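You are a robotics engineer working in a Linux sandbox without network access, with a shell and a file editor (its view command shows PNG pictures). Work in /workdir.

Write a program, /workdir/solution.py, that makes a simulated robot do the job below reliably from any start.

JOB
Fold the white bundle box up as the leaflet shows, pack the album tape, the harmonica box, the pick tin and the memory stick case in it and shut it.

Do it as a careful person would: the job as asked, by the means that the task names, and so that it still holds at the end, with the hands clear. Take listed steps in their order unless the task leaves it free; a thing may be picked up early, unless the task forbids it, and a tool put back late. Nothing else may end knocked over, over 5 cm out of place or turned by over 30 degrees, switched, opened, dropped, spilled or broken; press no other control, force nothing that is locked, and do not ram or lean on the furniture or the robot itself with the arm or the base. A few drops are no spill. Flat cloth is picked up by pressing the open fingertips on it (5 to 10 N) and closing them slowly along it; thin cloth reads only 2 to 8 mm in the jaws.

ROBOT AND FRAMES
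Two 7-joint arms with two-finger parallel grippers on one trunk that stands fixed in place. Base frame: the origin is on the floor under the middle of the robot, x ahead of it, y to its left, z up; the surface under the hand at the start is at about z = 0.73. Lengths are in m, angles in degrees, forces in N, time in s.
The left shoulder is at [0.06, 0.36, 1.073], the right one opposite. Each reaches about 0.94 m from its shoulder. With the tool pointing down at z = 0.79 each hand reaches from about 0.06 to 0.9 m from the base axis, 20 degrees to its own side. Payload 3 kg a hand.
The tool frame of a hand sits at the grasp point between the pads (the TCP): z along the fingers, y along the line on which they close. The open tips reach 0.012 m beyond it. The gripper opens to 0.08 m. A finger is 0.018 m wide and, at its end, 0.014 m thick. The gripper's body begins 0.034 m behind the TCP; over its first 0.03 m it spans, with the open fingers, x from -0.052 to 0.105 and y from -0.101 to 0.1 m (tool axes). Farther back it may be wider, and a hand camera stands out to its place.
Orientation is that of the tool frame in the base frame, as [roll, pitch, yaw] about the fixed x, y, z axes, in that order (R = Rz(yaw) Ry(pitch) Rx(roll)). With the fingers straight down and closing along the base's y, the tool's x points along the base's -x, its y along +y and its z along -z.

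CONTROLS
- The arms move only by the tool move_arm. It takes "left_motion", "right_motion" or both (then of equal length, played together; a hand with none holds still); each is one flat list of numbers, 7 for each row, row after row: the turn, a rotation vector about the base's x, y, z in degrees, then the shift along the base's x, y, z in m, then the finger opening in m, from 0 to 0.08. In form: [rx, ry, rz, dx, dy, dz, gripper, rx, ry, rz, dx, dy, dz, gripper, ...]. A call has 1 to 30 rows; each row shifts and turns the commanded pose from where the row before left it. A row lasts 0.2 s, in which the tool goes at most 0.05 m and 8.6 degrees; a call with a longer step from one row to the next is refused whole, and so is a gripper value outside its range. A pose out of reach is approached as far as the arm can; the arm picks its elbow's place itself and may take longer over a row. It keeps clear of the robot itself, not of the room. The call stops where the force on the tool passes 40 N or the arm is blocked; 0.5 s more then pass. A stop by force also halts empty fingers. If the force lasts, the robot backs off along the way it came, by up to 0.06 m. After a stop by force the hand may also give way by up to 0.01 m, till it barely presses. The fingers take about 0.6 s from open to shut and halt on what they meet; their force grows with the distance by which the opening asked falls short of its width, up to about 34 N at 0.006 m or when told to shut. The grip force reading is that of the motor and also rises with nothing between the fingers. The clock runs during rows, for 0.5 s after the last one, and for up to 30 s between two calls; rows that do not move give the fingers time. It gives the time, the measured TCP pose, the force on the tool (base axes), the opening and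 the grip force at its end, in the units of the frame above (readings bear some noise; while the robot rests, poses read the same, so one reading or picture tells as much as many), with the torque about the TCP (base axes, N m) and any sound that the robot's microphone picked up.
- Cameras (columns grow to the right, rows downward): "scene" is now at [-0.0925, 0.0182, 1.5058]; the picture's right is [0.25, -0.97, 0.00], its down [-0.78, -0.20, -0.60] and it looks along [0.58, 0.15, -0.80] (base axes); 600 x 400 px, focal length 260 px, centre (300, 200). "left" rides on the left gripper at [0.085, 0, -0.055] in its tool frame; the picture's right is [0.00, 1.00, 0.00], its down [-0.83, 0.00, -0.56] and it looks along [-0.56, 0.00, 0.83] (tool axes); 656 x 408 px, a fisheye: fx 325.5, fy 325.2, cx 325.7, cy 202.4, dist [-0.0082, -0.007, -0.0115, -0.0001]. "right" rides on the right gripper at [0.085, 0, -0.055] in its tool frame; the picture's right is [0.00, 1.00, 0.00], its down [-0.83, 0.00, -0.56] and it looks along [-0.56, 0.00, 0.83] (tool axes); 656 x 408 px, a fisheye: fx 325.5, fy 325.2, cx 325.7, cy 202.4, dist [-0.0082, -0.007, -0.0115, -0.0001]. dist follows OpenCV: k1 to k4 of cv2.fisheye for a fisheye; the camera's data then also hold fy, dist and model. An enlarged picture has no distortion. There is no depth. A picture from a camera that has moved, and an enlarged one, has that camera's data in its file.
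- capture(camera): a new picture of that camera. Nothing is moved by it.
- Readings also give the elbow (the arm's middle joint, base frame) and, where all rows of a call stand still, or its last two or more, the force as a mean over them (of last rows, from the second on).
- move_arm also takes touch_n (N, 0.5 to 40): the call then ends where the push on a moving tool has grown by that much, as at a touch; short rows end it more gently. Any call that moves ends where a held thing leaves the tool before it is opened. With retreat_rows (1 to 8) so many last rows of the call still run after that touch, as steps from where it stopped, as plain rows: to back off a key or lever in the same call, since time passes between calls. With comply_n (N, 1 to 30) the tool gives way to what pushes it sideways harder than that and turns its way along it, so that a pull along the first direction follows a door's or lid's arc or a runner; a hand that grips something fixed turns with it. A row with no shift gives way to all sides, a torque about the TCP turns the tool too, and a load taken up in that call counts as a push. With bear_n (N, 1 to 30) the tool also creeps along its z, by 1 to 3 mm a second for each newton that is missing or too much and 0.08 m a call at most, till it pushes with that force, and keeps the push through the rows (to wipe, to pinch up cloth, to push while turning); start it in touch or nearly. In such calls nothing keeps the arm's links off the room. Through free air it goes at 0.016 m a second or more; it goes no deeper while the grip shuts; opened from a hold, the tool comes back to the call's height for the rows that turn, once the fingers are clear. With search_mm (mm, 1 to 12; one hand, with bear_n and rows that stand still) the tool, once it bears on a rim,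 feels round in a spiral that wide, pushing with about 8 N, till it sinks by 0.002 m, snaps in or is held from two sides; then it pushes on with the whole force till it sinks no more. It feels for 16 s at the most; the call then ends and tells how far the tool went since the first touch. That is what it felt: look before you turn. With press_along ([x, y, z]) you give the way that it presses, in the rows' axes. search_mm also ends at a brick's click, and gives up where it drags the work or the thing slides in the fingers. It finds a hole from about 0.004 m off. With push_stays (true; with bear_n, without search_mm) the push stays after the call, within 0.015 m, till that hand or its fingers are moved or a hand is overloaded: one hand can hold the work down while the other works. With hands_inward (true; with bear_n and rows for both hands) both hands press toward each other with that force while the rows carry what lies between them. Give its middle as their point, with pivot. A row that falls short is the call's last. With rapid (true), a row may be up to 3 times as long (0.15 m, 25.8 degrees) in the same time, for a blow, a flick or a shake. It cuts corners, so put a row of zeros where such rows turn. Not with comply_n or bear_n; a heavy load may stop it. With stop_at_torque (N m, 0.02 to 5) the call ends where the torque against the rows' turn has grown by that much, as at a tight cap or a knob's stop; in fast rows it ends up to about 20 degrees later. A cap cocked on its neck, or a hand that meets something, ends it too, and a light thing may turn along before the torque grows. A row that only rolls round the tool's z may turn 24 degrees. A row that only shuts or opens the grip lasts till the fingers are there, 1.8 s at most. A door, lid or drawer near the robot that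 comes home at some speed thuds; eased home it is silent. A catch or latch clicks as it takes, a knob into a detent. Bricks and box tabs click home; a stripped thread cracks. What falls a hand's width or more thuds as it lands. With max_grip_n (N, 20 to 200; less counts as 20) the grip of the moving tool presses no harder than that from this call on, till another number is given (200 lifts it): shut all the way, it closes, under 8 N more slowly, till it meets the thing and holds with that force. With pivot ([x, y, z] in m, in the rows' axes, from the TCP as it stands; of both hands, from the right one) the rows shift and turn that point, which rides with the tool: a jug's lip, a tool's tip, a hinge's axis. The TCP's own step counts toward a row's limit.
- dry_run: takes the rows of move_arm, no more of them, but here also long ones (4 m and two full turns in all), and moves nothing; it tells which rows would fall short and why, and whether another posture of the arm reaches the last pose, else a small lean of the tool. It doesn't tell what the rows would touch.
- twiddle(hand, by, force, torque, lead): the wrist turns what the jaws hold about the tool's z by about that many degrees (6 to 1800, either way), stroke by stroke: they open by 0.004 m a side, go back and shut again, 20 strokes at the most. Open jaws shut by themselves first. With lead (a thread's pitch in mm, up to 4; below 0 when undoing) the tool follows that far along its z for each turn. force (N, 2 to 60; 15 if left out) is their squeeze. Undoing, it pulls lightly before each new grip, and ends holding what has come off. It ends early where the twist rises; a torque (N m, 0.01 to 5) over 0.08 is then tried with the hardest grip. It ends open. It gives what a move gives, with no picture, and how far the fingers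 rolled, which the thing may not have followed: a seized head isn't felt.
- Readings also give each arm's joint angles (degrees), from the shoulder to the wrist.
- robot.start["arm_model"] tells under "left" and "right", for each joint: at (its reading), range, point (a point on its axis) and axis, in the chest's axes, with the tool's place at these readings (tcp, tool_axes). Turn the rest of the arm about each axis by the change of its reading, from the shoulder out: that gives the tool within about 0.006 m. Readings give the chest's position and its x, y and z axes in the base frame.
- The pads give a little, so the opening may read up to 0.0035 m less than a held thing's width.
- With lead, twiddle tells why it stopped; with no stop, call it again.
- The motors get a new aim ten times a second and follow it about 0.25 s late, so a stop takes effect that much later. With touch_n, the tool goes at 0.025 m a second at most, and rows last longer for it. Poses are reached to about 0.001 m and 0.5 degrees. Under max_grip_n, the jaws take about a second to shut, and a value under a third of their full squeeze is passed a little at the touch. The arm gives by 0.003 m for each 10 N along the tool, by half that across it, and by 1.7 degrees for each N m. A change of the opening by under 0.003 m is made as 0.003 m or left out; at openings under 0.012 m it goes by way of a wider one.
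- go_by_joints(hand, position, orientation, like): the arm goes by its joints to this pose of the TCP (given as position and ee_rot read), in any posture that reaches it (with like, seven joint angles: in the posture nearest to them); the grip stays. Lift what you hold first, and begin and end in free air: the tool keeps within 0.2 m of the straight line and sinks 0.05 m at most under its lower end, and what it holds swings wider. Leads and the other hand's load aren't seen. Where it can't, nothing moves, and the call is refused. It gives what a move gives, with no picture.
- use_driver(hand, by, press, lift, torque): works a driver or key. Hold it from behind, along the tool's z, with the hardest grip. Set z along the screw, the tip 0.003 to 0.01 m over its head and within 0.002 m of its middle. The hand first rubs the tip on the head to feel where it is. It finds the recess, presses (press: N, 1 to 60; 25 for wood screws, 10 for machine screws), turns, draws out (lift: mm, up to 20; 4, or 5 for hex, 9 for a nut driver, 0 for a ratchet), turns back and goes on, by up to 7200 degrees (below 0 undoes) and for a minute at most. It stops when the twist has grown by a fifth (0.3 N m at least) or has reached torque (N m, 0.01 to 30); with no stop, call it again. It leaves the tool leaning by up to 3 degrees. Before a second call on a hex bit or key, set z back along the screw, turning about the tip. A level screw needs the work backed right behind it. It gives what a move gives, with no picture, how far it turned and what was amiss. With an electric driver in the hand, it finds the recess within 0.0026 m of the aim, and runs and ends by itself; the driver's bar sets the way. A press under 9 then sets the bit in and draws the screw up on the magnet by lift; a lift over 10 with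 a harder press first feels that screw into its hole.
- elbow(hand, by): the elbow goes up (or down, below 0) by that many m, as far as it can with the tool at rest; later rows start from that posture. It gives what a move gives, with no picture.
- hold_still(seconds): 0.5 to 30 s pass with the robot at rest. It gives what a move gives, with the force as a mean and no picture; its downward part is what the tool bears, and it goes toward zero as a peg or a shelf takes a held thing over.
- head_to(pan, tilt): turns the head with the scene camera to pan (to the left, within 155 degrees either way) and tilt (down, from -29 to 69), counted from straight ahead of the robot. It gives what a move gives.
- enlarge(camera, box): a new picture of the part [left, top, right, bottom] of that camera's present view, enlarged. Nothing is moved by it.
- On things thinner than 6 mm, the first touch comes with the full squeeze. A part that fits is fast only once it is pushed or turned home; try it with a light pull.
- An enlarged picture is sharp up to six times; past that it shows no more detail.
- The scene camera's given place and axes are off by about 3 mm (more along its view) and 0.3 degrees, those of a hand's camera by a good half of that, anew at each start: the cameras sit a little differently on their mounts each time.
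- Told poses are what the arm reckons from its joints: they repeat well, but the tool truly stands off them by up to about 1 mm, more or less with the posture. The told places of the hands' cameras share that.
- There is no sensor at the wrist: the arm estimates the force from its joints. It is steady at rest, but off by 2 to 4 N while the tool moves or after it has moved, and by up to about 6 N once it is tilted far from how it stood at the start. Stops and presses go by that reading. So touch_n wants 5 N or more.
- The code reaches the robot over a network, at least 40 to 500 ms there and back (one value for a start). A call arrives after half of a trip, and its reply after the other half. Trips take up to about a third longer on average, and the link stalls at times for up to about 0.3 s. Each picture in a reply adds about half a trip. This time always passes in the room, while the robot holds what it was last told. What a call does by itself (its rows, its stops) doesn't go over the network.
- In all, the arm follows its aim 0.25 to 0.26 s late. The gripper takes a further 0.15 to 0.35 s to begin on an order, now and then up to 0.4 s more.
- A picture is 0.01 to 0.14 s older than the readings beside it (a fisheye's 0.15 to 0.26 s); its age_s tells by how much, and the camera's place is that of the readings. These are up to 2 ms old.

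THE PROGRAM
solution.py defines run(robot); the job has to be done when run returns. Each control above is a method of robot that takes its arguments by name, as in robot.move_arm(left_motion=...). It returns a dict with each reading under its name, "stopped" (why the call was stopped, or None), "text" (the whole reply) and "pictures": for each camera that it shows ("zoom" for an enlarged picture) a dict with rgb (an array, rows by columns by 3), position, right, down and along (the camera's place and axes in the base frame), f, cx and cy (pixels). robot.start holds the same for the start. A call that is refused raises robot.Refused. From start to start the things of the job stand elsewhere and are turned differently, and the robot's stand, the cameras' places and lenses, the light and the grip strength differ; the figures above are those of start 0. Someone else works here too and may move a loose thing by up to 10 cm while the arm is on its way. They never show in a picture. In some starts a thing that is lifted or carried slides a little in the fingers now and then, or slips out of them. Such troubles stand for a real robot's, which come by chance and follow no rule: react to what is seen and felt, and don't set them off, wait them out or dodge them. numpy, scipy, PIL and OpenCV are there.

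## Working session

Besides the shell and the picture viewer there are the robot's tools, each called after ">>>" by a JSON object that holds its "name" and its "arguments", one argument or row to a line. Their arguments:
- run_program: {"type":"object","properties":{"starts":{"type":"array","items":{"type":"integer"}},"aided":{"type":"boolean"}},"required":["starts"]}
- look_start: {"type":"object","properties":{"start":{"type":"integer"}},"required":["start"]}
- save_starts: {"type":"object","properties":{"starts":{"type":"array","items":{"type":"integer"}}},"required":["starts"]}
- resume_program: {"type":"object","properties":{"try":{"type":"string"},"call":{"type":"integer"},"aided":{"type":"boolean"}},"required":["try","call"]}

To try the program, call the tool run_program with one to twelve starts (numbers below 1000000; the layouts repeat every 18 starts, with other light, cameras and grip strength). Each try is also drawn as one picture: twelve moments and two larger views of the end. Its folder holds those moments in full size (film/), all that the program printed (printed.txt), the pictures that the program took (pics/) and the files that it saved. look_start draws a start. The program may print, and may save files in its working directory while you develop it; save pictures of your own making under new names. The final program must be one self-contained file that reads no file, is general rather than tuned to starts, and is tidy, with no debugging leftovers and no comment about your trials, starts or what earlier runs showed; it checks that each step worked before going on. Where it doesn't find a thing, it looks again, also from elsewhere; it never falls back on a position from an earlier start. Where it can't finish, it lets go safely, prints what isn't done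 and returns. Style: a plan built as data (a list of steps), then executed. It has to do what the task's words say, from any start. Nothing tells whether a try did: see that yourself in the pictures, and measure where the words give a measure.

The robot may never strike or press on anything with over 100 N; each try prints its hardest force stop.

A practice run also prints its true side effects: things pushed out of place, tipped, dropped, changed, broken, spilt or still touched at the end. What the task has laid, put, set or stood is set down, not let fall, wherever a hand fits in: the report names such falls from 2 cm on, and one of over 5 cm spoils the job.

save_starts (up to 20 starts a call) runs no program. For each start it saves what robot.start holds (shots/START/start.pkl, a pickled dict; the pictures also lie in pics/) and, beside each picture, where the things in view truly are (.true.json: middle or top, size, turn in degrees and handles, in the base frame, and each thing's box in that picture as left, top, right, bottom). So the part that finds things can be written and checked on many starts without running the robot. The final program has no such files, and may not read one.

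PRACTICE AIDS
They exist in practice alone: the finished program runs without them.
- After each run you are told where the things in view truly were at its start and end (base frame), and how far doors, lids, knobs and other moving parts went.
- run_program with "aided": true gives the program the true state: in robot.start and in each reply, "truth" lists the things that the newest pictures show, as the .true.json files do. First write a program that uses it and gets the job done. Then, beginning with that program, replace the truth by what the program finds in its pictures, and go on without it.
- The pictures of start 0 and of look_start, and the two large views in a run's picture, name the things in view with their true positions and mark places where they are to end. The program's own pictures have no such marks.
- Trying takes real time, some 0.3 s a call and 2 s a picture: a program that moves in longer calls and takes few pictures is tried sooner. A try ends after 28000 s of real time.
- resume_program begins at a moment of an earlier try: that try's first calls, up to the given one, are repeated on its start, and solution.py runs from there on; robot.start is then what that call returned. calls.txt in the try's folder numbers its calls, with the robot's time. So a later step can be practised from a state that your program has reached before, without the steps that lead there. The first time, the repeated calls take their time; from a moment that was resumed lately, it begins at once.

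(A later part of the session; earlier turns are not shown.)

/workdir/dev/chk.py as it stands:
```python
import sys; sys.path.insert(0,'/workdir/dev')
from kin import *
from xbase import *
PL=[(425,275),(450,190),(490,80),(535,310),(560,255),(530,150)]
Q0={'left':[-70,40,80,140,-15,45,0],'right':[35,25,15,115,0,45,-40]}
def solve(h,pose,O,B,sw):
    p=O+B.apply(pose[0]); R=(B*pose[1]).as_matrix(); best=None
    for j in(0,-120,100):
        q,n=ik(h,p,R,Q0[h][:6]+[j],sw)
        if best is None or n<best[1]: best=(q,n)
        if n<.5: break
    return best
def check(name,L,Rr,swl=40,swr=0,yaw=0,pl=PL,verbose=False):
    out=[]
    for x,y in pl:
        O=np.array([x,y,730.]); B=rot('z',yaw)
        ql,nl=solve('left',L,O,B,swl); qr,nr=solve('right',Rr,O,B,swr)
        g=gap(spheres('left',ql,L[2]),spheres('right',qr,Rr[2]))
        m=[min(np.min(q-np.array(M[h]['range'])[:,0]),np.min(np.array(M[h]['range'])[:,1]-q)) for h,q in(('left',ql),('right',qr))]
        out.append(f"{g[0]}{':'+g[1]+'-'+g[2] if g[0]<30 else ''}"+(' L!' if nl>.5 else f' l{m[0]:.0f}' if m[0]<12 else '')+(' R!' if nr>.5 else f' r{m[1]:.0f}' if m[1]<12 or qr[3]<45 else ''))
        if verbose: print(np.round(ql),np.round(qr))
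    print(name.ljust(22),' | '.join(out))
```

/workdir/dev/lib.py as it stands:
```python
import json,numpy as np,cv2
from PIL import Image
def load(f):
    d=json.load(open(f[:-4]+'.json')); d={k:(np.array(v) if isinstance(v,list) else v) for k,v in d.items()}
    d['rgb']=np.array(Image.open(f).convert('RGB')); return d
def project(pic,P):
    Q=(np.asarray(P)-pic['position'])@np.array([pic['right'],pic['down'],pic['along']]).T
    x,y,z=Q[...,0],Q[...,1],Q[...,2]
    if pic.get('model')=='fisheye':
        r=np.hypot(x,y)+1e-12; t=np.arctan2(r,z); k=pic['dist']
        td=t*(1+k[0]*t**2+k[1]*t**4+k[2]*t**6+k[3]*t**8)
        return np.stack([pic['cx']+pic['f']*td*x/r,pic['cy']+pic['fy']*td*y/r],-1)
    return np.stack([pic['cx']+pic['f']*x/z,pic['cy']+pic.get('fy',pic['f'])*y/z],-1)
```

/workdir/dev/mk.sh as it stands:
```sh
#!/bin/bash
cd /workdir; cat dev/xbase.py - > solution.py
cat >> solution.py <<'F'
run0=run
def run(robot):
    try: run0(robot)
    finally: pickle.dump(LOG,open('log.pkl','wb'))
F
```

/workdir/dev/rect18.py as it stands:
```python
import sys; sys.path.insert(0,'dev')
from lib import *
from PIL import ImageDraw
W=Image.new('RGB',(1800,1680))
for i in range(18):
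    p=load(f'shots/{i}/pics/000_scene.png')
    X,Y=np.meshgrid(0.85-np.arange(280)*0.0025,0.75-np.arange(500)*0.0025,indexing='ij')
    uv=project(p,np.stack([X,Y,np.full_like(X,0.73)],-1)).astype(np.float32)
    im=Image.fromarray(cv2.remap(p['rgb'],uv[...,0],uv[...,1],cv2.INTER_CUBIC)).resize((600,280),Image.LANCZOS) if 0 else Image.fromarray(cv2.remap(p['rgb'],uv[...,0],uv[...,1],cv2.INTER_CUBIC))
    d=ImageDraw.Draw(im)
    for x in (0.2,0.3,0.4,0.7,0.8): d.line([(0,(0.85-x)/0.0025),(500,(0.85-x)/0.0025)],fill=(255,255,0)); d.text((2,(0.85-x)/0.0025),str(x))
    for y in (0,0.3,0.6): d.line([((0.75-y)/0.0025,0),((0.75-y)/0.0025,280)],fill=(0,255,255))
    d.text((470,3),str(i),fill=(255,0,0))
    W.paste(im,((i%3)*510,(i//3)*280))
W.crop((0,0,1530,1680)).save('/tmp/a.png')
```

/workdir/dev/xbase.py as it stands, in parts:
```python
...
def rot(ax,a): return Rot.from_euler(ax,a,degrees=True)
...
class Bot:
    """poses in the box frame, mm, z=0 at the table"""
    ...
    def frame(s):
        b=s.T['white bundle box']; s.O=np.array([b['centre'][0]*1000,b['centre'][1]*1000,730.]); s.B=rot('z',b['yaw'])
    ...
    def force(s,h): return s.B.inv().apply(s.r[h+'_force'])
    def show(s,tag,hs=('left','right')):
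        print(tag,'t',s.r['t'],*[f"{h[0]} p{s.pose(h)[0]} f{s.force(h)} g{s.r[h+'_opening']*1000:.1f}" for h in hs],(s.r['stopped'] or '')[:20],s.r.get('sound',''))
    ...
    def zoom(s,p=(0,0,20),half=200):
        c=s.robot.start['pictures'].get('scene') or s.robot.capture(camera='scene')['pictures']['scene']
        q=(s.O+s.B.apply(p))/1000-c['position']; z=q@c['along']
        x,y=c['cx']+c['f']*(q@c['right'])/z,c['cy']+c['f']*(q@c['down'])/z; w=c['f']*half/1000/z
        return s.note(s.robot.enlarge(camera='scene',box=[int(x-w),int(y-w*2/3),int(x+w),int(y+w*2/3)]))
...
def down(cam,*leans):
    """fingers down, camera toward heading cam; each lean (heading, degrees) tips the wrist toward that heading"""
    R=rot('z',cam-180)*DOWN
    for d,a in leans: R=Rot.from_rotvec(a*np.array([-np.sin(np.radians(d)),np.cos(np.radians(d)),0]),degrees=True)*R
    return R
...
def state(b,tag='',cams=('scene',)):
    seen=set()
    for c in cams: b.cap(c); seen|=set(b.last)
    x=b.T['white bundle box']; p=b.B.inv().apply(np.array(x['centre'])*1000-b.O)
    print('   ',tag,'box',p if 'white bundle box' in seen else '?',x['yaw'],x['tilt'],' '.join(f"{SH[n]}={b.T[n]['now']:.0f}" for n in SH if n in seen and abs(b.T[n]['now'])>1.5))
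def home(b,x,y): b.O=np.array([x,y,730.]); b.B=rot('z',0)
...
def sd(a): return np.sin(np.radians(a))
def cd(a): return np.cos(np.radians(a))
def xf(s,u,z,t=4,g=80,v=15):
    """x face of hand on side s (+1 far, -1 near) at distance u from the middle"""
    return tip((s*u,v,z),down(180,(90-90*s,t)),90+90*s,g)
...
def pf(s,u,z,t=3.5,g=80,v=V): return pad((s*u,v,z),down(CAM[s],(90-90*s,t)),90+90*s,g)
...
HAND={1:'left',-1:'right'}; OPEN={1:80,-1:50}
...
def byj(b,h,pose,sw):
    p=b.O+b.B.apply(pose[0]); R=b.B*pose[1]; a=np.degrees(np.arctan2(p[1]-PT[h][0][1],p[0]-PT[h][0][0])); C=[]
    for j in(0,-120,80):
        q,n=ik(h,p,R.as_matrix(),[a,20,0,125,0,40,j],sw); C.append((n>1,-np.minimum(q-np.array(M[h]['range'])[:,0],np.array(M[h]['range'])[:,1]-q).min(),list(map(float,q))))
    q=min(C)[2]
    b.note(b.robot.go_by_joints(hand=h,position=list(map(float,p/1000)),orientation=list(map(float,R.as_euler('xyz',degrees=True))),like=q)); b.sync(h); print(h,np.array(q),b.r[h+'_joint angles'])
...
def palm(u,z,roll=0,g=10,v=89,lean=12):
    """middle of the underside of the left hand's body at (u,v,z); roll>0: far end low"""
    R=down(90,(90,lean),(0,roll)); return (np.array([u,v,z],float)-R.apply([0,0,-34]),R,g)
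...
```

```bash
cd /workdir; python3 dev/rect18.py; python3 - <<'F'
import json
for i in range(18):
    T=json.load(open(f'shots/{i}/pics/000_scene.true.json'))
    T=T if isinstance(T,list) else T.get('things') or T
    D={t['name']:t for t in T}
    def f(n):
        t=D.get(n); 
        return f"({t['centre'][0]*1000:.0f},{t['centre'][1]*1000:.0f},{t['yaw']:.0f})" if t else '-'
    print(i,'box',f('white bundle box'),'leaf',f('box leaflet'),'board',f('bundle goods board'),'tape',f('album tape'),'harm',f('harmonica box'),'tin',f('pick tin'),'case',f('memory stick case'))
print(list(D)); print(D['album tape'],D['white bundle box inside'] if 'white bundle box inside' in D else '')
F
```

```text
0 box (558,235,19) leaf - board (514,-93,-91) tape (609,-96,-91) harm (519,-94,-91) tin (435,-41,-91) case (433,-136,-91)
1 box (453,217,16) leaf (773,246,-92) board - tape (547,-146,-92) harm (457,-143,-92) tin (374,-91,-92) case (371,-186,-92)
2 box (523,122,-2) leaf (817,106,-93) board (497,-276,-99) tape (591,-292,-99) harm (502,-277,-99) tin (426,-214,-99) case (411,-308,-99)
3 box (450,168,13) leaf (810,226,-79) board (502,-173,-84) tape (596,-163,-84) harm (507,-172,-84) tin (417,-131,-84) case (427,-226,-84)
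4 box (462,224,17) leaf (741,329,-90) board - tape (536,-65,-78) harm (448,-83,-78) tin (354,-51,-78) case (373,-144,-78)
5 box (489,69,6) leaf - board (500,-258,107) tape (409,-286,107) harm (495,-260,107) tin (591,-283,107) case (564,-192,107)
6 box (495,185,13) leaf (824,193,-86) board (497,-151,-86) tape (592,-144,-86) harm (502,-151,-86) tin (413,-107,-86) case (420,-202,-86)
7 box (458,266,-11) leaf (748,262,-91) board (436,-98,-95) tape (531,-107,-95) harm (441,-98,-95) tin (361,-41,-95) case (352,-135,-95)
8 box (561,267,-2) leaf - board (560,-80,-173) tape (572,-175,-173) harm (561,-85,-173) tin (599,5,-173) case (505,-7,-173)
9 box (534,239,20) leaf (854,328,-86) board (538,-98,-95) tape (633,-107,-95) harm (543,-98,-95) tin (463,-41,-95) case (455,-135,-95)
10 box (561,186,27) leaf - board (594,-125,-74) tape (685,-100,-74) harm (599,-124,-74) tin (503,-99,-74) case (529,-190,-74)
11 box (545,122,13) leaf (853,147,-91) board (528,-209,-105) tape (620,-234,-105) harm (533,-210,-105) tin (464,-139,-105) case (439,-231,-105)
12 box (576,251,30) leaf - board (543,-131,-174) tape (553,-226,-174) harm (543,-136,-174) tin (585,-47,-174) case (490,-56,-174)
13 box (508,153,32) leaf (804,138,-90) board (511,-224,-92) tape (606,-227,-92) harm (516,-224,-92) tin (432,-172,-92) case (430,-267,-92)
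14 box (514,218,2) leaf (828,206,-93) board (545,-202,-87) tape (640,-198,-87) harm (550,-202,-87) tin (462,-156,-87) case (467,-251,-87)
15 box (521,223,8) leaf (803,289,-94) board (452,-122,-180) tape (452,-217,-180) harm (452,-127,-180) tin (502,-42,-180) case (407,-42,-180)
16 box (446,137,-15) leaf (827,139,-87) board (478,-200,-87) tape (573,-195,-87) harm (483,-200,-87) tin (396,-154,-87) case (400,-249,-87)
17 box (559,189,19) leaf - board - tape (688,-122,-79) harm (600,-139,-79) tin (507,-106,-79) case (525,-199,-79)
['white bundle box', 'album tape', 'white bundle box inside', 'harmonica box', 'pick tin', 'memory stick case', 'white bundle box back wall', 'white bundle box left side', 'white bundle box front wall', 'white bundle box right side', 'white bundle box left back ear', 'white bundle box right back ear', 'white bundle box wall top', 'white bundle box left front ear', 'white bundle box lid', 'white bundle box right front ear']
{'name': 'album tape', 'centre': [0.688, -0.122, 0.773], 'size': [0.109, 0.069, 0.017], 'yaw': -79.0, 'tilt': 90, 'foot_top_z': [0.739, 0.808], 'box': [340, 164, 373, 183]} {'name': 'white bundle box inside', 'top': [0.558, 0.191, 0.733], 'size': [0.186, 0.136], 'yaw': 19.0}
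```

View /tmp/a.png

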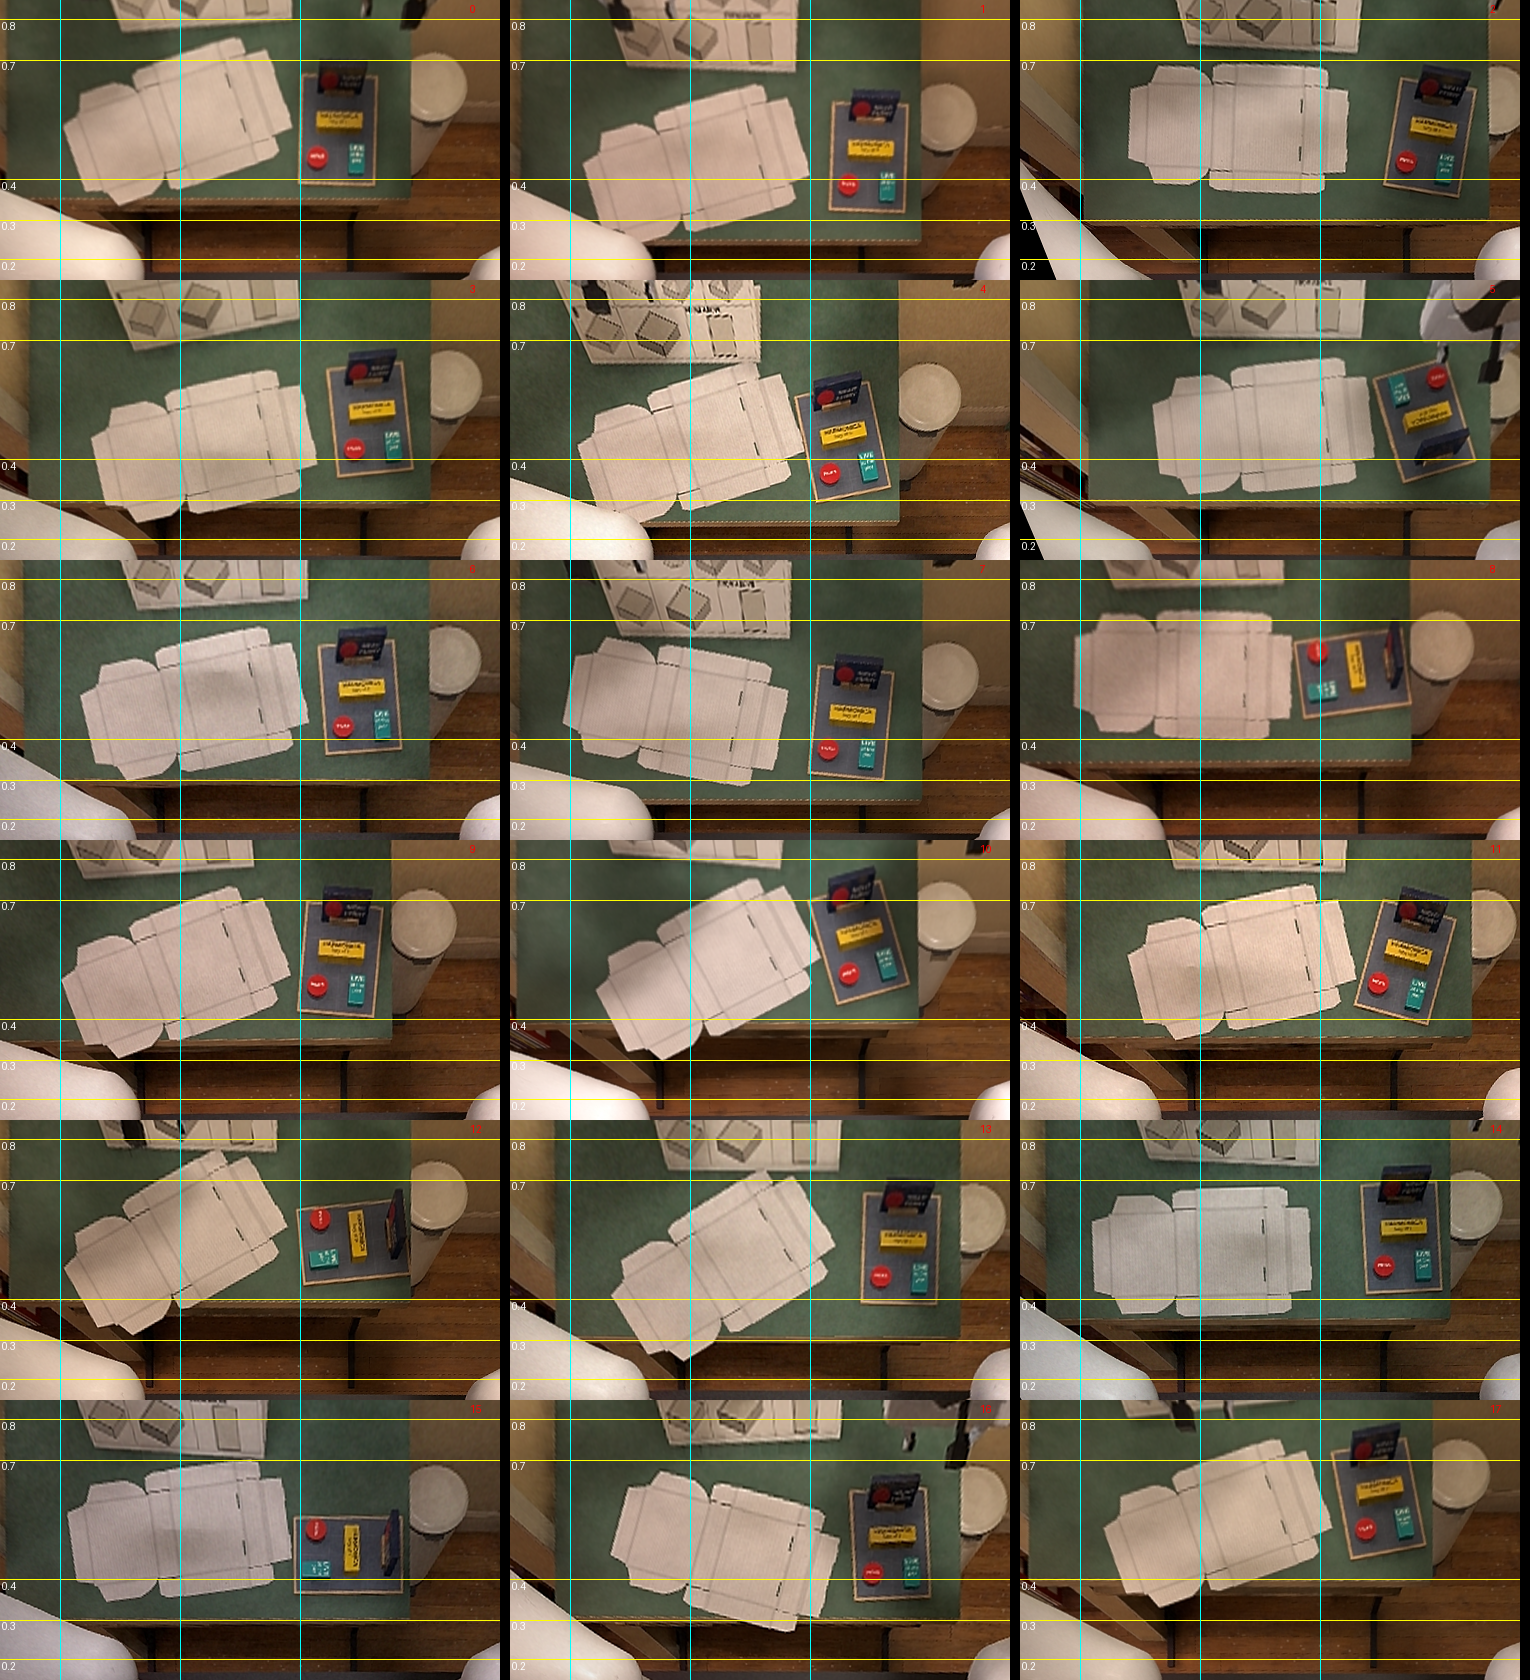

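```bash
cd /workdir; cat >> dev/xbase.py <<'F'
def crack(b,s,H=106.5,L=51,v=50,k=1,xface=False):
    me,ot=HAND[s],HAND[-s]; E=H+L
    P=(lambda s,u,z,t,g: xf(s,u,z,t,30,v)) if xface else (lambda s,u,z,t,g: pf(s,u,z,t,g,v))
    def go(u,z,uo=None,zo=0,**kw):
        W={me:[P(s,u,z,3,OPEN[s])]}
        if uo: W[ot]=[P(-s,uo,zo,1.5,80 if s<0 else 50)]
        b.go(**W,**kw); return s*b.force(me)[0]
    go(E+7.5,4,E+7.5,4,v=10); go(E+5.5,-1.5,E+5.5,1,v=3); go(E-2.5,-1.5,E-2.5,1,v=2.5)
    u=E-8; N=go(u,-1.5,E-5.5,-7,v=2,hold=1); b.show('clamp'); c0=0
    for z,n in((9,19),(15,20),(21,20),(26,19)):
        z*=L/51; c=L-np.sqrt(L**2-(z+1)**2); u+=c0-c-(n*k-N)/1.8; c0=c
        N=go(u,z,v=2,hold=1); b.show(f'{u:.1f},{z:.1f}'); state(b,'',(me,))
    go(E-2.5,17*L/51,v=4); go(E+7.5,8,E+7.5,4,v=4); state(b,'rel',(me,))
def wsweep(th,N,H=102,L=42.5,d=9):
    if th<=95: return (H+L*cd(th)+1.5*sd(th)-N/2.1,max(1,1.5+L*sd(th)-1.5*cd(th)-d))
    r=L-8; return (H+r*cd(th)+(1.5-N/2.3)*sd(th),1.5+r*sd(th)-(1.5-N/2.8)*cd(th))
F
PYTHONPATH=dev python3 - <<'F'
from chk import *
pl=[(510,165),(425,130),(555,105),(460,-60),(510,-10),(489,142)]
for v in (200,):
  check('crack pad',pf(1,144,0,3,80,v),pf(-1,144,0,3,50,v),15,-10,pl=pl)
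  check('crack x',xf(1,144,0,3,30,v),xf(-1,144,0,3,30,v),15,-10,pl=pl)
  check('90',xf(1,102,33,4,30,v),xf(-1,102,33,4,30,v),15,-10,pl=pl)
  check('130',xf(1,79,27,8,30,v),xf(-1,79,27,12,30,v),15,-10,pl=pl)
  check('170',xf(1,68,7,10,30,v),xf(-1,68,7,15,30,v),15,-10,pl=pl,verbose=True)
  check('170',xf(1,72,7,15,30,v),xf(-1,72,7,20,30,v),15,-10,pl=pl)
F
```

```text
crack pad              18:wrist-wrist r20 | 10:wrist-wrist | 19:fore-l7 | 21:wrist-wrist | 23:wrist-wrist | 14:wrist-wrist
crack x                82 | 32 | 77 | 65 | 76 | 78
90                     22:wrist-wrist r25 | 8:wrist-wrist | 20:fore-l7 | 21:wrist-wrist | 24:wrist-wrist | 17:wrist-wrist
130                    13:wrist-wrist r24 | -7:wrist-wrist | 15:wrist-wrist | -9:wrist-wrist | 1:wrist-wrist | 5:wrist-wrist
[-26.  38.  24. 120. -26.  37.  17.] [ 62.  80.  10.  37. -28.  59.  76.]
[-30.  31.  29. 137. -32.  29.  26.] [ 61.  60.  11.  75. -35.  45.  91.]
[-17.  43.  22. 110. -22.  42.  19.] [ 53.  67.  11.  62. -31.  47.  78.]
[ -3.  38.  24. 122. -21.  35.  37.] [ 41.  40.  15. 115. -55.  27. 103.]
[ -7.  40.  23. 115. -20.  38.  30.] [ 44.  47.  13. 101. -46.  31.  92.]
[-26.  36.  25. 125. -27.  35.  20.] [ 59.  68.  11.  60. -31.  49.  83.]
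170                    10:wrist-wrist r19 | -14:wrist-wrist | 8:wrist-wrist | -24:wrist-wrist | -11:wrist-wrist | -1:wrist-wrist
170                    41 | 13:wrist-wrist | 37 | -8:wrist-wrist r6 | 8:wrist-wrist | 29:wrist-wrist
```

```bash
cd /workdir; cat >> dev/xbase.py <<'F'
def slide(b,x,y,yaw):
    W=lambda z,g: ((0,-83,z),down(180),g)
    b.go(right=[W(100,30),W(42,30)]); b.go(right=[W(42,0)],hold=3); b.show('grip')
    O0=b.O.copy(); y0=b.B.as_euler('xyz',degrees=True)[2]; b.O=np.array([x,y,730.]); b.B=rot('z',yaw); P=[]
    for k in np.linspace(0,1,5)[1:]:
        Q=rot('z',(y0-yaw)*(1-k)); p,R,g=W(42,0); P.append((b.B.inv().apply(O0-b.O)*(1-k)+Q.apply(p),Q*R,g))
    b.go(right=P,v=10,w=3,hold=1); b.go(right=[W(42,30)],hold=1); b.go(right=[W(110,30)]); state(b,'slid',('right','scene')); b.frame()
F
PYTHONPATH=dev python3 - <<'F'
from chk import *
pl=[(575,195),(495,160),(620,135),(520,-30),(570,20),(535,170)]
for v in (200,):
  check('crack pad',pf(1,144,0,3,80,v),pf(-1,144,0,3,50,v),15,-10,20,pl=pl)
  check('crack x',xf(1,144,0,3,30,v),xf(-1,144,0,3,30,v),15,-10,20,pl=pl)
  check('90',xf(1,102,33,8,30,v),xf(-1,102,33,8,30,v),15,-10,20,pl=pl)
  check('130',xf(1,82,27,12,30,v),xf(-1,82,27,12,30,v),15,-10,20,pl=pl)
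  check('170',xf(1,82,4,13,30,v),xf(-1,82,4,13,30,v),15,-10,20,pl=pl,verbose=True)
F
dev/mk.sh <<'F'
def run(robot):
    b=Bot(robot); home(b,489,142); b.B=rot('z',1); b.g={'left':30,'right':30}
    b.go(left=[palm(-1,110,0,30),((60,200,150),down(120),30)])
    slide(b,535,170,20)
    V=200
    X=lambda s,u,z,t=4: xf(s,u,z,t,30,V)
    b.go(right=[((-120,-40,150),down(180),30)])
    byj(b,'left',X(1,165,120),15); byj(b,'right',X(-1,165,120),-10)
    b.go(left=[X(1,155,20)],right=[X(-1,155,20)])
    crack(b,1,102,42.5,V,1,True); crack(b,-1,102,42.5,V,1,True)
    b.zoom((0,200,20),220)
F
```

```text
crack pad              26:body-body | 26:body-body | 26:body-body | 26:body-body | 26:body-body | 26:body-body
crack x                97 | 71 | 92 | 122 | 115 | 102
90                     62 | 69 | 58 | 75 | 72 | 70
130                    53 | 53 | 53 | 53 | 53 | 53
[-31.  40.  23. 117. -20.  41.  26.] [ 58.  69.  11.  59. -26.  45.  59.]
[-35.  33.  28. 134. -24.  32.  32.] [ 59.  57.  12.  84. -34.  36.  72.]
[-21.  44.  21. 108. -16.  44.  29.] [ 51.  62.  11.  74. -29.  38.  57.]
[ -9.  37.  25. 125. -14.  33.  45.] [ 39.  39.  16. 120. -58.  19.  86.]
[-13.  40.  23. 117. -14.  38.  39.] [ 42.  45.  14. 108. -46.  23.  72.]
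[-32.  36.  25. 126. -21.  36.  29.] [ 58.  61.  11.  76. -31.  38.  66.]
170                    55 | 55 | 55 | 45 | 55 | 55
```

>>> {"name": "resume_program", "arguments": {
  "try": "059_start13",
  "call": 171,
  "aided": true
}}

```text
start 13: the program crashed; ended at 269 s after 11 calls; force stops 1, the hardest at 42 N; side effects: none; picture: runs/060_start13/film.png
truly, at the start (base frame, m): white bundle box middle [0.508, 0.153, 0.731], turned 32.0 degrees; album tape middle [0.606, -0.227, 0.773], turned -92.0 degrees; white bundle box inside top [0.507, 0.154, 0.733], turned 32.0 degrees; harmonica box middle [0.516, -0.224, 0.751], turned -92.0 degrees; pick tin middle [0.432, -0.172, 0.748], turned -92.0 degrees; memory stick case middle [0.43, -0.267, 0.747], turned -92.0 degrees; white bundle box right side middle [0.621, 0.222, 0.731], turned to 0.0 degrees (shut 90.0, open 0.0); white bundle box right back ear middle [0.562, 0.317, 0.731], turned to 0.0 degrees (shut 90.0, open 0.0); box leaflet middle [0.804, 0.138, 0.863], turned -90.0 degrees; white bundle box right front ear middle [0.68, 0.127, 0.731], turned to -0.0 degrees (shut 90.0, open 0.0); white bundle box back wall middle [0.449, 0.249, 0.731], turned to -0.0 degrees (shut 90.0, open 0.0); white bundle box front wall middle [0.567, 0.057, 0.731], turned to -0.0 degrees (shut 90.0, open 0.0); white bundle box wall top middle [0.582, 0.033, 0.731], turned to -0.0 degrees (shut 90.0, open 0.0); white bundle box right lid wing middle [0.495, 0.406, 0.731], turned to 0.0 degrees (shut 90.0, open 0.0); bundle goods board middle [0.511, -0.224, 0.742], turned -92.0 degrees; white bundle box inner wall middle [0.597, 0.009, 0.731], turned to -0.0 degrees (shut 90.0, open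 0.0)
truly, at the end (base frame, m): white bundle box middle [0.534, 0.171, 0.731], turned 20.0 degrees; album tape middle [0.606, -0.227, 0.773], turned -92.0 degrees; white bundle box inside top [0.533, 0.172, 0.733], turned 20.0 degrees; harmonica box middle [0.516, -0.224, 0.751], turned -92.0 degrees; pick tin middle [0.432, -0.172, 0.748], turned -92.0 degrees; memory stick case middle [0.43, -0.267, 0.747], turned -92.0 degrees; white bundle box left side middle [0.434, 0.134, 0.757], turned to 89.7 degrees (shut 90.0, open 0.0); white bundle box left front ear middle [0.49, 0.066, 0.757], turned to 89.6 degrees (shut 90.0, open 0.0); white bundle box right lid wing middle [0.57, 0.422, 0.732], turned to 0.0 degrees (shut 90.0, open 0.0); white bundle box wall top middle [0.563, 0.092, 0.783], turned to 84.2 degrees (shut 90.0, open 0.0); white bundle box inner wall middle [0.561, 0.096, 0.758], turned to 94.9 degrees (shut 90.0, open 0.0); white bundle box front wall middle [0.564, 0.089, 0.757], turned to 89.5 degrees (shut 90.0, open 0.0); white bundle box left back ear middle [0.431, 0.224, 0.757], turned to 85.9 degrees (shut 90.0, open 0.0); white bundle box right back ear middle [0.577, 0.278, 0.757], turned to 86.2 degrees (shut 90.0, open 0.0); white bundle box lid middle [0.457, 0.376, 0.731], turned to 0.0 degrees (shut 90.0, open 0.0); white bundle box right side middle [0.634, 0.208, 0.757], turned to 89.2 degrees (shut 90.0, open 0.0)
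truly, parts that move: white bundle box right side turns from 90 (shut) to 0 (open) degrees: 0 at the start, 0 to 90.1 on the way, 89.2 at the end; white bundle box right back ear turns from 90 (shut) to 0 (open) degrees: 0 at the start, 0 to 88.9 on the way, 86.2 at the end; white bundle box right front ear turns from 90 (shut) to 0 (open) degrees: -0 at the start, -0 to 109 on the way, 89.6 at the end; white bundle box back wall turns from 90 (shut) to 0 (open) degrees: -0 at the start, -0 to 0.1 on the way, -0 at the end; white bundle box front wall turns from 90 (shut) to 0 (open) degrees: -0 at the start, -0 to 91.2 on the way, 89.5 at the end; white bundle box wall top turns from 90 (shut) to 0 (open) degrees: -0 at the start, -0 to 97.9 on the way, 84.2 at the end; white bundle box right lid wing turns from 90 (shut) to 0 (open) degrees: 0 at the start, 0 to 0 on the way, 0 at the end; white bundle box inner wall turns from 90 (shut) to 0 (open) degrees: -0 at the start, -0 to 110.1 on the way, 94.9 at the end
grip t 257.1 l p[ 59.9 200.2 149.4] f[ 1.8  2.2 -2.3] g30.1 r p[  0.4 -83.2  42.6] f[-1.5  0.9  1.2] g9.2  
    slid box [-0.6  1.3  1. ] 20.0 0 ls=90 rs=89 lfe=90 rfe=90 rbe=86 fw=90 wt=84 iw=95
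left [-39.1  27.8  33.6 118.7 -20.8  43.5  27.8] [-38.7, 27.7, 33.2, 118.7, -20.3, 43.6, 27.4]
Traceback (most recent call last):
  File "solution.py", line 331, in run
    try: run0(robot)
         ~~~~^^^^^^^
  File "solution.py", line 325, in run
    byj(b,'left',X(1,165,120),15); byj(b,'right',X(-1,165,120),-10)
                                   ~~~^^^^^^^^^^^^^^^^^^^^^^^^^^^^^
  File "solution.py", line 206, in byj
    b.note(b.robot.go_by_joints(hand=h,position=list(map(float,p/1000)),orientation=list(map(float,R.as_euler('xyz',degrees=True))),like=q)); b.sync(h); print(h,np.array(q),b.r[h+'_joint angles'])
           ~~~~~~~~~~~~~~~~~~~~^^^^^^^^^^^^^^^^^^^^^^^^^^^^^^^^^^^^^^^^^^^^^^^^^^^^^^^^^^^^^^^^^^^^^^^^^^^^^^^^^^^^^^^^^^^^^^^^^^^^^^^^^^^^
Refused: it found no way there; nothing moved
```

```bash
cd /workdir; cat runs/060*/printed.txt | cut -c1-200
```

```text
grip t 257.1 l p[ 59.9 200.2 149.4] f[ 1.8  2.2 -2.3] g30.1 r p[  0.4 -83.2  42.6] f[-1.5  0.9  1.2] g9.2  
    slid box [-0.6  1.3  1. ] 20.0 0 ls=90 rs=89 lfe=90 rfe=90 rbe=86 fw=90 wt=84 iw=95
left [-39.1  27.8  33.6 118.7 -20.8  43.5  27.8] [-38.7, 27.7, 33.2, 118.7, -20.3, 43.6, 27.4]
Traceback (most recent call last):
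  File "solution.py", line 331, in run
    try: run0(robot)
         ~~~~^^^^^^^
  File "solution.py", line 325, in run
    byj(b,'left',X(1,165,120),15); byj(b,'right',X(-1,165,120),-10)
                                   ~~~^^^^^^^^^^^^^^^^^^^^^^^^^^^^^
  File "solution.py", line 206, in byj
    b.note(b.robot.go_by_joints(hand=h,position=list(map(float,p/1000)),orientation=list(map(float,R.as_euler('xyz',degrees=True))),like=q)); b.sync(h); print(h,np.array(q),b.r[h+'_joint angles'])
           ~~~~~~~~~~~~~~~~~~~~^^^^^^^^^^^^^^^^^^^^^^^^^^^^^^^^^^^^^^^^^^^^^^^^^^^^^^^^^^^^^^^^^^^^^^^^^^^^^^^^^^^^^^^^^^^^^^^^^^^^^^^^^^^^
Refused: it found no way there; nothing moved
```

```bash
cd /workdir; tail -4 runs/060*/calls.txt; cat >> dev/xbase.py <<'F'
byj0=byj
def byj(b,h,pose,sw):
    try: byj0(b,h,pose,sw)
    except b.robot.Refused as e: print('byj refused'); b.go(**{h:[pose]}); print(b.r[h+'_joint angles'])
F
dev/mk.sh <<'F'
def run(robot):
    b=Bot(robot); home(b,534,171); b.B=rot('z',20); b.g={'left':30,'right':30}
    V=200
    X=lambda s,u,z,t=4: xf(s,u,z,t,30,V)
    b.go(right=[X(-1,165,120)]); print(b.r['right_joint angles'])
    b.go(left=[X(1,155,20)],right=[X(-1,155,20)])
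    crack(b,1,102,42.5,V,1,True); crack(b,-1,102,42.5,V,1,True)
    b.zoom((0,200,20),220)
F
```

```text
178 263.5 s capture
179 263.9 s capture
180 265.7 s move_arm
181 268.6 s go_by_joints
```

>>> {"name": "resume_program", "arguments": {
  "try": "060_start13",
  "call": 181,
  "aided": true
}}

```text
start 13: the program ran to its end; ended at 316 s after 34 calls; force stops 0; side effects: none; picture: runs/061_start13/film.png
truly, at the start (base frame, m): white bundle box middle [0.508, 0.153, 0.731], turned 32.0 degrees; album tape middle [0.606, -0.227, 0.773], turned -92.0 degrees; white bundle box inside top [0.507, 0.154, 0.733], turned 32.0 degrees; harmonica box middle [0.516, -0.224, 0.751], turned -92.0 degrees; pick tin middle [0.432, -0.172, 0.748], turned -92.0 degrees; memory stick case middle [0.43, -0.267, 0.747], turned -92.0 degrees; white bundle box right side middle [0.621, 0.222, 0.731], turned to 0.0 degrees (shut 90.0, open 0.0); white bundle box right back ear middle [0.562, 0.317, 0.731], turned to 0.0 degrees (shut 90.0, open 0.0); box leaflet middle [0.804, 0.138, 0.863], turned -90.0 degrees; white bundle box right front ear middle [0.68, 0.127, 0.731], turned to -0.0 degrees (shut 90.0, open 0.0); white bundle box back wall middle [0.449, 0.249, 0.731], turned to -0.0 degrees (shut 90.0, open 0.0); white bundle box front wall middle [0.567, 0.057, 0.731], turned to -0.0 degrees (shut 90.0, open 0.0); white bundle box wall top middle [0.582, 0.033, 0.731], turned to -0.0 degrees (shut 90.0, open 0.0); white bundle box right lid wing middle [0.495, 0.406, 0.731], turned to 0.0 degrees (shut 90.0, open 0.0); bundle goods board middle [0.511, -0.224, 0.742], turned -92.0 degrees; white bundle box inner wall middle [0.597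, 0.009, 0.731], turned to -0.0 degrees (shut 90.0, open 0.0)
truly, at the end (base frame, m): white bundle box middle [0.534, 0.172, 0.732], turned 20.0 degrees; memory stick case middle [0.43, -0.267, 0.747], turned -92.0 degrees; white bundle box right lid wing middle [0.571, 0.423, 0.732], turned to -0.1 degrees (shut 90.0, open 0.0); white bundle box left lid wing middle [0.342, 0.338, 0.732], turned to -0.1 degrees (shut 90.0, open 0.0); white bundle box right back ear middle [0.578, 0.279, 0.757], turned to 86.2 degrees (shut 90.0, open 0.0); white bundle box left back ear middle [0.431, 0.225, 0.757], turned to 85.8 degrees (shut 90.0, open 0.0); white bundle box lid middle [0.458, 0.378, 0.732], turned to -0.0 degrees (shut 90.0, open 0.0); white bundle box back wall middle [0.495, 0.277, 0.732], turned to 0.0 degrees (shut 90.0, open 0.0); white bundle box lid flap middle [0.422, 0.474, 0.732], turned to 0.0 degrees (shut 90.0, open 0.0); white bundle box right side middle [0.635, 0.21, 0.757], turned to 89.1 degrees (shut 90.0, open 0.0); white bundle box left side middle [0.434, 0.135, 0.757], turned to 89.6 degrees (shut 90.0, open 0.0); white bundle box inner wall middle [0.562, 0.098, 0.758], turned to 94.9 degrees (shut 90.0, open 0.0); white bundle box front wall middle [0.565, 0.091, 0.757], turned to 89.5 degrees (shut 90.0, open 0.0); box leaflet middle [0.804, 0.138, 0.863], turned -90.0 degrees
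truly, parts that move: white bundle box right side turns from 90 (shut) to 0 (open) degrees: 0 at the start, 0 to 89.2 on the way, 89.1 at the end; white bundle box right back ear turns from 90 (shut) to 0 (open) degrees: 0 at the start, 0 to 86.5 on the way, 86.2 at the end; white bundle box right front ear turns from 90 (shut) to 0 (open) degrees: -0 at the start, -0 to -0 on the way, -0 at the end; white bundle box back wall turns from 90 (shut) to 0 (open) degrees: -0 at the start, -0.1 to 0.1 on the way, 0 at the end; white bundle box front wall turns from 90 (shut) to 0 (open) degrees: -0 at the start, -0 to 89.6 on the way, 89.5 at the end; white bundle box wall top turns from 90 (shut) to 0 (open) degrees: -0 at the start, -0 to 84.9 on the way, 84.2 at the end; white bundle box right lid wing turns from 90 (shut) to 0 (open) degrees: 0 at the start, -0.1 to 0.6 on the way, -0.1 at the end; white bundle box inner wall turns from 90 (shut) to 0 (open) degrees: -0 at the start, -0 to 95.6 on the way, 94.9 at the end
[50.0, 43.0, 24.6, 91.3, -26.1, 48.9, 65.4]
clamp t 279.1 l p[150.9 199.9  13.2] f[15.2  1.6 -1.3] g30.1 r p[-149.7  201.    13.2] f[-9.8 -5.2 13.3] g30.4  
133.5,7.5 t 281.0 l p[148.8 200.5  22.3] f[16.5  2.4  0. ] g30.4 r p[-151.   202.1   13.2] f[-10.3  -2.9  13.4] g30.4  
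     box [-2.5  2.   5. ] 21.0 2 ls=90 rs=89 lfe=90 lbe=86 rbe=86
130.2,12.5 t 282.9 l p[140.1 199.6  25.4] f[ 0.6  1.1 -0.9] g30.1 r p[-148.8  202.3   13.4] f[-6.2 -0.2 11.9] g30.4  
     box [-1.5  1.6  1. ] 21.0 0 ls=90 rs=89 lfe=90 lbe=86 rbe=86
117.4,17.5 t 285.6 l p[127.8 199.7  30.8] f[ 1.6 -0.3 -1.2] g30.1 r p[-148.7  202.3   13.4] f[-6.2 -0.5 12.2] g30.4  
     box [-1.5  1.6  2. ] 21.0 0 ls=90 rs=89 lfe=90 lbe=86 rbe=86
105.4,21.7 t 288.3 l p[115.8 199.3  34.8] f[ 1.5 -0.2 -0.5] g30.1 r p[-148.6  202.3   13.4] f[-5.6  0.  11.7] g30.4  
     box [-1.5  1.6  2. ] 20.0 0 ls=90 rs=89 lfe=90 lbe=86 rbe=86
    rel box [-5.   0.8  2. ] 21.0 0 ls=90 rs=89 lfe=90 lbe=86 rbe=86
clamp t 299.1 l p[152.7 200.3  12.5] f[9.2 1.  9.6] g29.9 r p[-145.7  200.1   13.5] f[-3.  -1.   5.7] g30.4  
126.8,7.5 t 301.4 l p[152.7 200.3  12.5] f[8.9 1.  9.8] g29.9 r p[-135.6  200.3   20.6] f[ 0.2 -1.5 -0.2] g30.4  
     box [0.3 0.9 2. ] 20.0 0 ls=90 rs=89 lbe=86 rbe=86 iw=95
114.2,12.5 t 304.1 l p[152.7 200.3  12.5] f[8.9 1.  9.7] g29.9 r p[-122.9  200.    26.3] f[-0.6 -0.8 -0.6] g30.4  
     box [0.3 0.9 2. ] 20.0 0 ls=90 rs=89 lbe=86 rbe=86 iw=95
101.4,17.5 t 306.8 l p[152.7 200.3  12.5] f[8.8 1.1 9.7] g29.9 r p[-110.5  200.1   30.8] f[-0.2  0.1 -0.3] g30.4  
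     box [0.3 0.9 2. ] 20.0 0 ls=90 rs=89 lbe=86 rbe=86 iw=95
88.6,21.7 t 309.5 l p[152.7 200.3  12.5] f[8.8 1.1 9.8] g29.9 r p[-97.3 199.6  34.9] f[-0.3  0.   1. ] g30.4  
     box [0.3 0.9 2. ] 20.0 0 ls=90 rs=89 lbe=86 rbe=86 iw=95
    rel box [0.3 0.9 2. ] 20.0 0 ls=90 rs=89 lbe=86 rbe=86 iw=95
```

```bash
cd /workdir; cat >> dev/xbase.py <<'F'
def crack(b,s,H=106.5,L=51,v=50,k=1,g=46,t=3.5):
    me,ot=HAND[s],HAND[-s]; E=H+L
    def go(u,z,uo=None,zo=0,**kw):
        W={me:[pf(s,u,z,t,g,v)]}
        if uo: W[ot]=[pf(-s,uo,zo,1.5,80,v)]
        b.go(**W,**kw); return s*b.force(me)[0]
    go(E+7.5,5,E+7.5,5,v=10); go(E+5.5,-1.5,E+5.5,1,v=3); go(E-2.5,-1.5,E-2.5,1,v=2.5)
    u=E-7; N=go(u,-1.5,E-5.5,-7,v=2,hold=1); b.show('clamp'); c0=0
    for z,n in((9,19),(15,20),(21,20),(26,19)):
        z*=L/51; c=L-np.sqrt(L**2-(z+1)**2); u+=c0-c-np.clip((n*k-N)/1.8,-3,3); c0=c
        N=go(u,z,v=2,hold=1); b.show(f'{u:.1f},{z:.1f}'); state(b,'',(me,))
    go(E-2.5,17*L/51,v=4); go(E+7.5,8,E+7.5,5,v=4); state(b,'rel',(me,))
F
dev/mk.sh <<'F'
def run(robot):
    b=Bot(robot); home(b,534,171); b.B=rot('z',20); b.g={'left':30,'right':30}
    V=210
    b.go(left=[pf(1,175,120,3,46,V)]); b.go(right=[pf(-1,175,120,2,80,V)]); print(b.r['left_joint angles'],b.r['right_joint angles'])
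    b.go(left=[pf(1,155,20,3,46,V)],right=[pf(-1,155,20,2,80,V)])
    crack(b,1,102,42.5,V,.85); crack(b,-1,102,42.5,V,.85)
    b.zoom((0,200,20),220)
F
```

```text
(no output)
```

>>> {"name": "resume_program", "arguments": {
  "try": "060_start13",
  "call": 181,
  "aided": true
}}

```text
start 13: the program ran to its end; ended at 315 s after 35 calls; force stops 0; side effects: none; picture: runs/062_start13/film.png
truly, at the start (base frame, m): white bundle box middle [0.508, 0.153, 0.731], turned 32.0 degrees; album tape middle [0.606, -0.227, 0.773], turned -92.0 degrees; white bundle box inside top [0.507, 0.154, 0.733], turned 32.0 degrees; harmonica box middle [0.516, -0.224, 0.751], turned -92.0 degrees; pick tin middle [0.432, -0.172, 0.748], turned -92.0 degrees; memory stick case middle [0.43, -0.267, 0.747], turned -92.0 degrees; white bundle box right side middle [0.621, 0.222, 0.731], turned to 0.0 degrees (shut 90.0, open 0.0); white bundle box right back ear middle [0.562, 0.317, 0.731], turned to 0.0 degrees (shut 90.0, open 0.0); box leaflet middle [0.804, 0.138, 0.863], turned -90.0 degrees; white bundle box right front ear middle [0.68, 0.127, 0.731], turned to -0.0 degrees (shut 90.0, open 0.0); white bundle box back wall middle [0.449, 0.249, 0.731], turned to -0.0 degrees (shut 90.0, open 0.0); white bundle box front wall middle [0.567, 0.057, 0.731], turned to -0.0 degrees (shut 90.0, open 0.0); white bundle box wall top middle [0.582, 0.033, 0.731], turned to -0.0 degrees (shut 90.0, open 0.0); white bundle box right lid wing middle [0.495, 0.406, 0.731], turned to 0.0 degrees (shut 90.0, open 0.0); bundle goods board middle [0.511, -0.224, 0.742], turned -92.0 degrees; white bundle box inner wall middle [0.597, 0.009, 0.731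], turned to -0.0 degrees (shut 90.0, open 0.0)
truly, at the end (base frame, m): white bundle box middle [0.534, 0.17, 0.732], turned 20.0 degrees; album tape middle [0.606, -0.227, 0.773], turned -92.0 degrees; white bundle box inside top [0.533, 0.172, 0.733], turned 20.0 degrees; harmonica box middle [0.516, -0.224, 0.751], turned -92.0 degrees; memory stick case middle [0.43, -0.267, 0.747], turned -92.0 degrees; white bundle box right lid wing middle [0.572, 0.421, 0.734], turned to 7.5 degrees (shut 90.0, open 0.0); white bundle box left lid wing middle [0.343, 0.338, 0.732], turned to 0.0 degrees (shut 90.0, open 0.0); white bundle box lid middle [0.459, 0.376, 0.731], turned to 0.0 degrees (shut 90.0, open 0.0); white bundle box right back ear middle [0.578, 0.277, 0.757], turned to 86.2 degrees (shut 90.0, open 0.0); white bundle box left back ear middle [0.431, 0.224, 0.757], turned to 85.8 degrees (shut 90.0, open 0.0); white bundle box back wall middle [0.495, 0.276, 0.732], turned to -0.0 degrees (shut 90.0, open 0.0); white bundle box lid flap middle [0.424, 0.473, 0.732], turned to 0.1 degrees (shut 90.0, open 0.0); white bundle box right side middle [0.634, 0.206, 0.757], turned to 89.1 degrees (shut 90.0, open 0.0); white bundle box left side middle [0.433, 0.134, 0.757], turned to 89.6 degrees (shut 90.0, open 0.0); white bundle box inner wall middle [0.561, 0.095, 0.758], turned to 94.9 degrees (shut 90.0, open 0.0); white bundle box wall top middle [0.562, 0.092, 0.783], turned to 84.2 degrees (shut 90.0, open 0.0)
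truly, parts that move: white bundle box right side turns from 90 (shut) to 0 (open) degrees: 0 at the start, 0 to 89.2 on the way, 89.1 at the end; white bundle box right back ear turns from 90 (shut) to 0 (open) degrees: 0 at the start, 0 to 86.2 on the way, 86.2 at the end; white bundle box right front ear turns from 90 (shut) to 0 (open) degrees: -0 at the start, -0 to 89.6 on the way, 89.6 at the end; white bundle box back wall turns from 90 (shut) to 0 (open) degrees: -0 at the start, -0.1 to -0 on the way, -0 at the end; white bundle box front wall turns from 90 (shut) to 0 (open) degrees: -0 at the start, -0 to 89.5 on the way, 89.5 at the end; white bundle box wall top turns from 90 (shut) to 0 (open) degrees: -0 at the start, -0 to 84.2 on the way, 84.2 at the end; white bundle box right lid wing turns from 90 (shut) to 0 (open) degrees: 0 at the start, 0 to 28.4 on the way, 7.5 at the end; white bundle box inner wall turns from 90 (shut) to 0 (open) degrees: -0 at the start, -0 to 94.9 on the way, 94.9 at the end
[-55.6, 30.0, 49.2, 124.0, -32.3, 43.0, -54.7] [51.6, 49.0, 22.4, 79.3, -22.3, 54.9, -30.2]
clamp t 282.4 l p[118.7 209.7  14.1] f[14.7  2.3 -1.1] g47.4 r p[-100.3  211.1   14. ] f[-7.  -2.5 11.4] g80.0  
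135.8,7.5 t 284.4 l p[117.7 210.   23.2] f[14.6  0.4 -1.8] g47.6 r p[-100.6  211.5   14.3] f[-8.  -3.  12.6] g80.0  
     box [-1.9  0.7  4. ] 20.0 1 ls=90 rs=89 lbe=86 rbe=86 iw=95 rw=4
133.2,12.5 t 286.3 l p[116.2 210.   28.5] f[15.4  1.4 -2.1] g47.8 r p[-101.   212.    14.4] f[-8.7 -3.7 14.2] g80.0  
     box [-2.8  1.   5. ] 20.0 2 ls=90 rs=89 lbe=86 rbe=86 iw=95 lw=2 rw=9
130.2,17.5 t 288.1 l p[113.9 210.   33.8] f[18.   1.8 -1.3] g48.1 r p[-101.5  212.5   14.2] f[-10.1  -3.8  14.7] g80.0  
     box [-4.1  0.4  5. ] 20.0 2 ls=90 rs=89 lbe=86 rbe=86 iw=95 lw=2 rw=16
129.0,21.7 t 290.0 l p[111.1 210.4  38.3] f[13.8  0.7 -1.2] g47.6 r p[-101.3  212.7   13.9] f[-8.3 -1.8 12.7] g80.0  
     box [-5.   0.8  3. ] 20.0 1 ls=90 rs=89 lbe=86 rbe=86 iw=95 rw=28
    rel box [-5.4 -0.2  2. ] 21.0 0 ls=90 rs=89 lbe=86 rbe=86 iw=95 rw=9
clamp t 300.4 l p[103.6 209.7  14. ] f[ 7.3  1.  15.7] g80.0 r p[-116.2  210.4   15.3] f[-3.8 -0.5  3.1] g46.5  
133.6,7.5 t 302.4 l p[103.6 209.7  14. ] f[ 6.9  1.1 15.8] g80.0 r p[-110.7  209.9   22.9] f[-0.6 -0.4 -0.4] g46.0  
     box [-1.3 -0.6  2. ] 20.0 0 ls=90 rs=89 lbe=86 rbe=86 rw=7
129.3,12.5 t 305.7 l p[103.6 209.7  14. ] f[ 6.8  1.  16.1] g80.0 r p[-107.9  210.    26.6] f[-3.2 -0.4  1. ] g46.0  
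     box [-1.3 -0.6  2. ] 20.0 0 ls=90 rs=89 lbe=86 rbe=86 rw=7
124.3,17.5 t 307.8 l p[103.6 209.7  14. ] f[ 6.8  1.1 16.1] g80.0 r p[-107.8  209.9   26.6] f[-3.1 -0.5  1. ] g46.0  
     box [-1.3 -0.6  2. ] 20.0 0 ls=90 rs=89 lbe=86 rbe=86 rw=7
119.0,21.7 t 309.8 l p[103.6 209.7  14. ] f[ 6.6  1.1 16. ] g80.0 r p[-107.8  209.9   26.6] f[-3.2 -0.3  1.1] g46.0  
     box [-1.3 -0.6  2. ] 20.0 0 ls=90 rs=89 lbe=86 rbe=86 rw=7
    rel box [-0.3 -0.9  2. ] 20.0 0 ls=90 rs=89 lbe=86 rbe=86 rw=8
```

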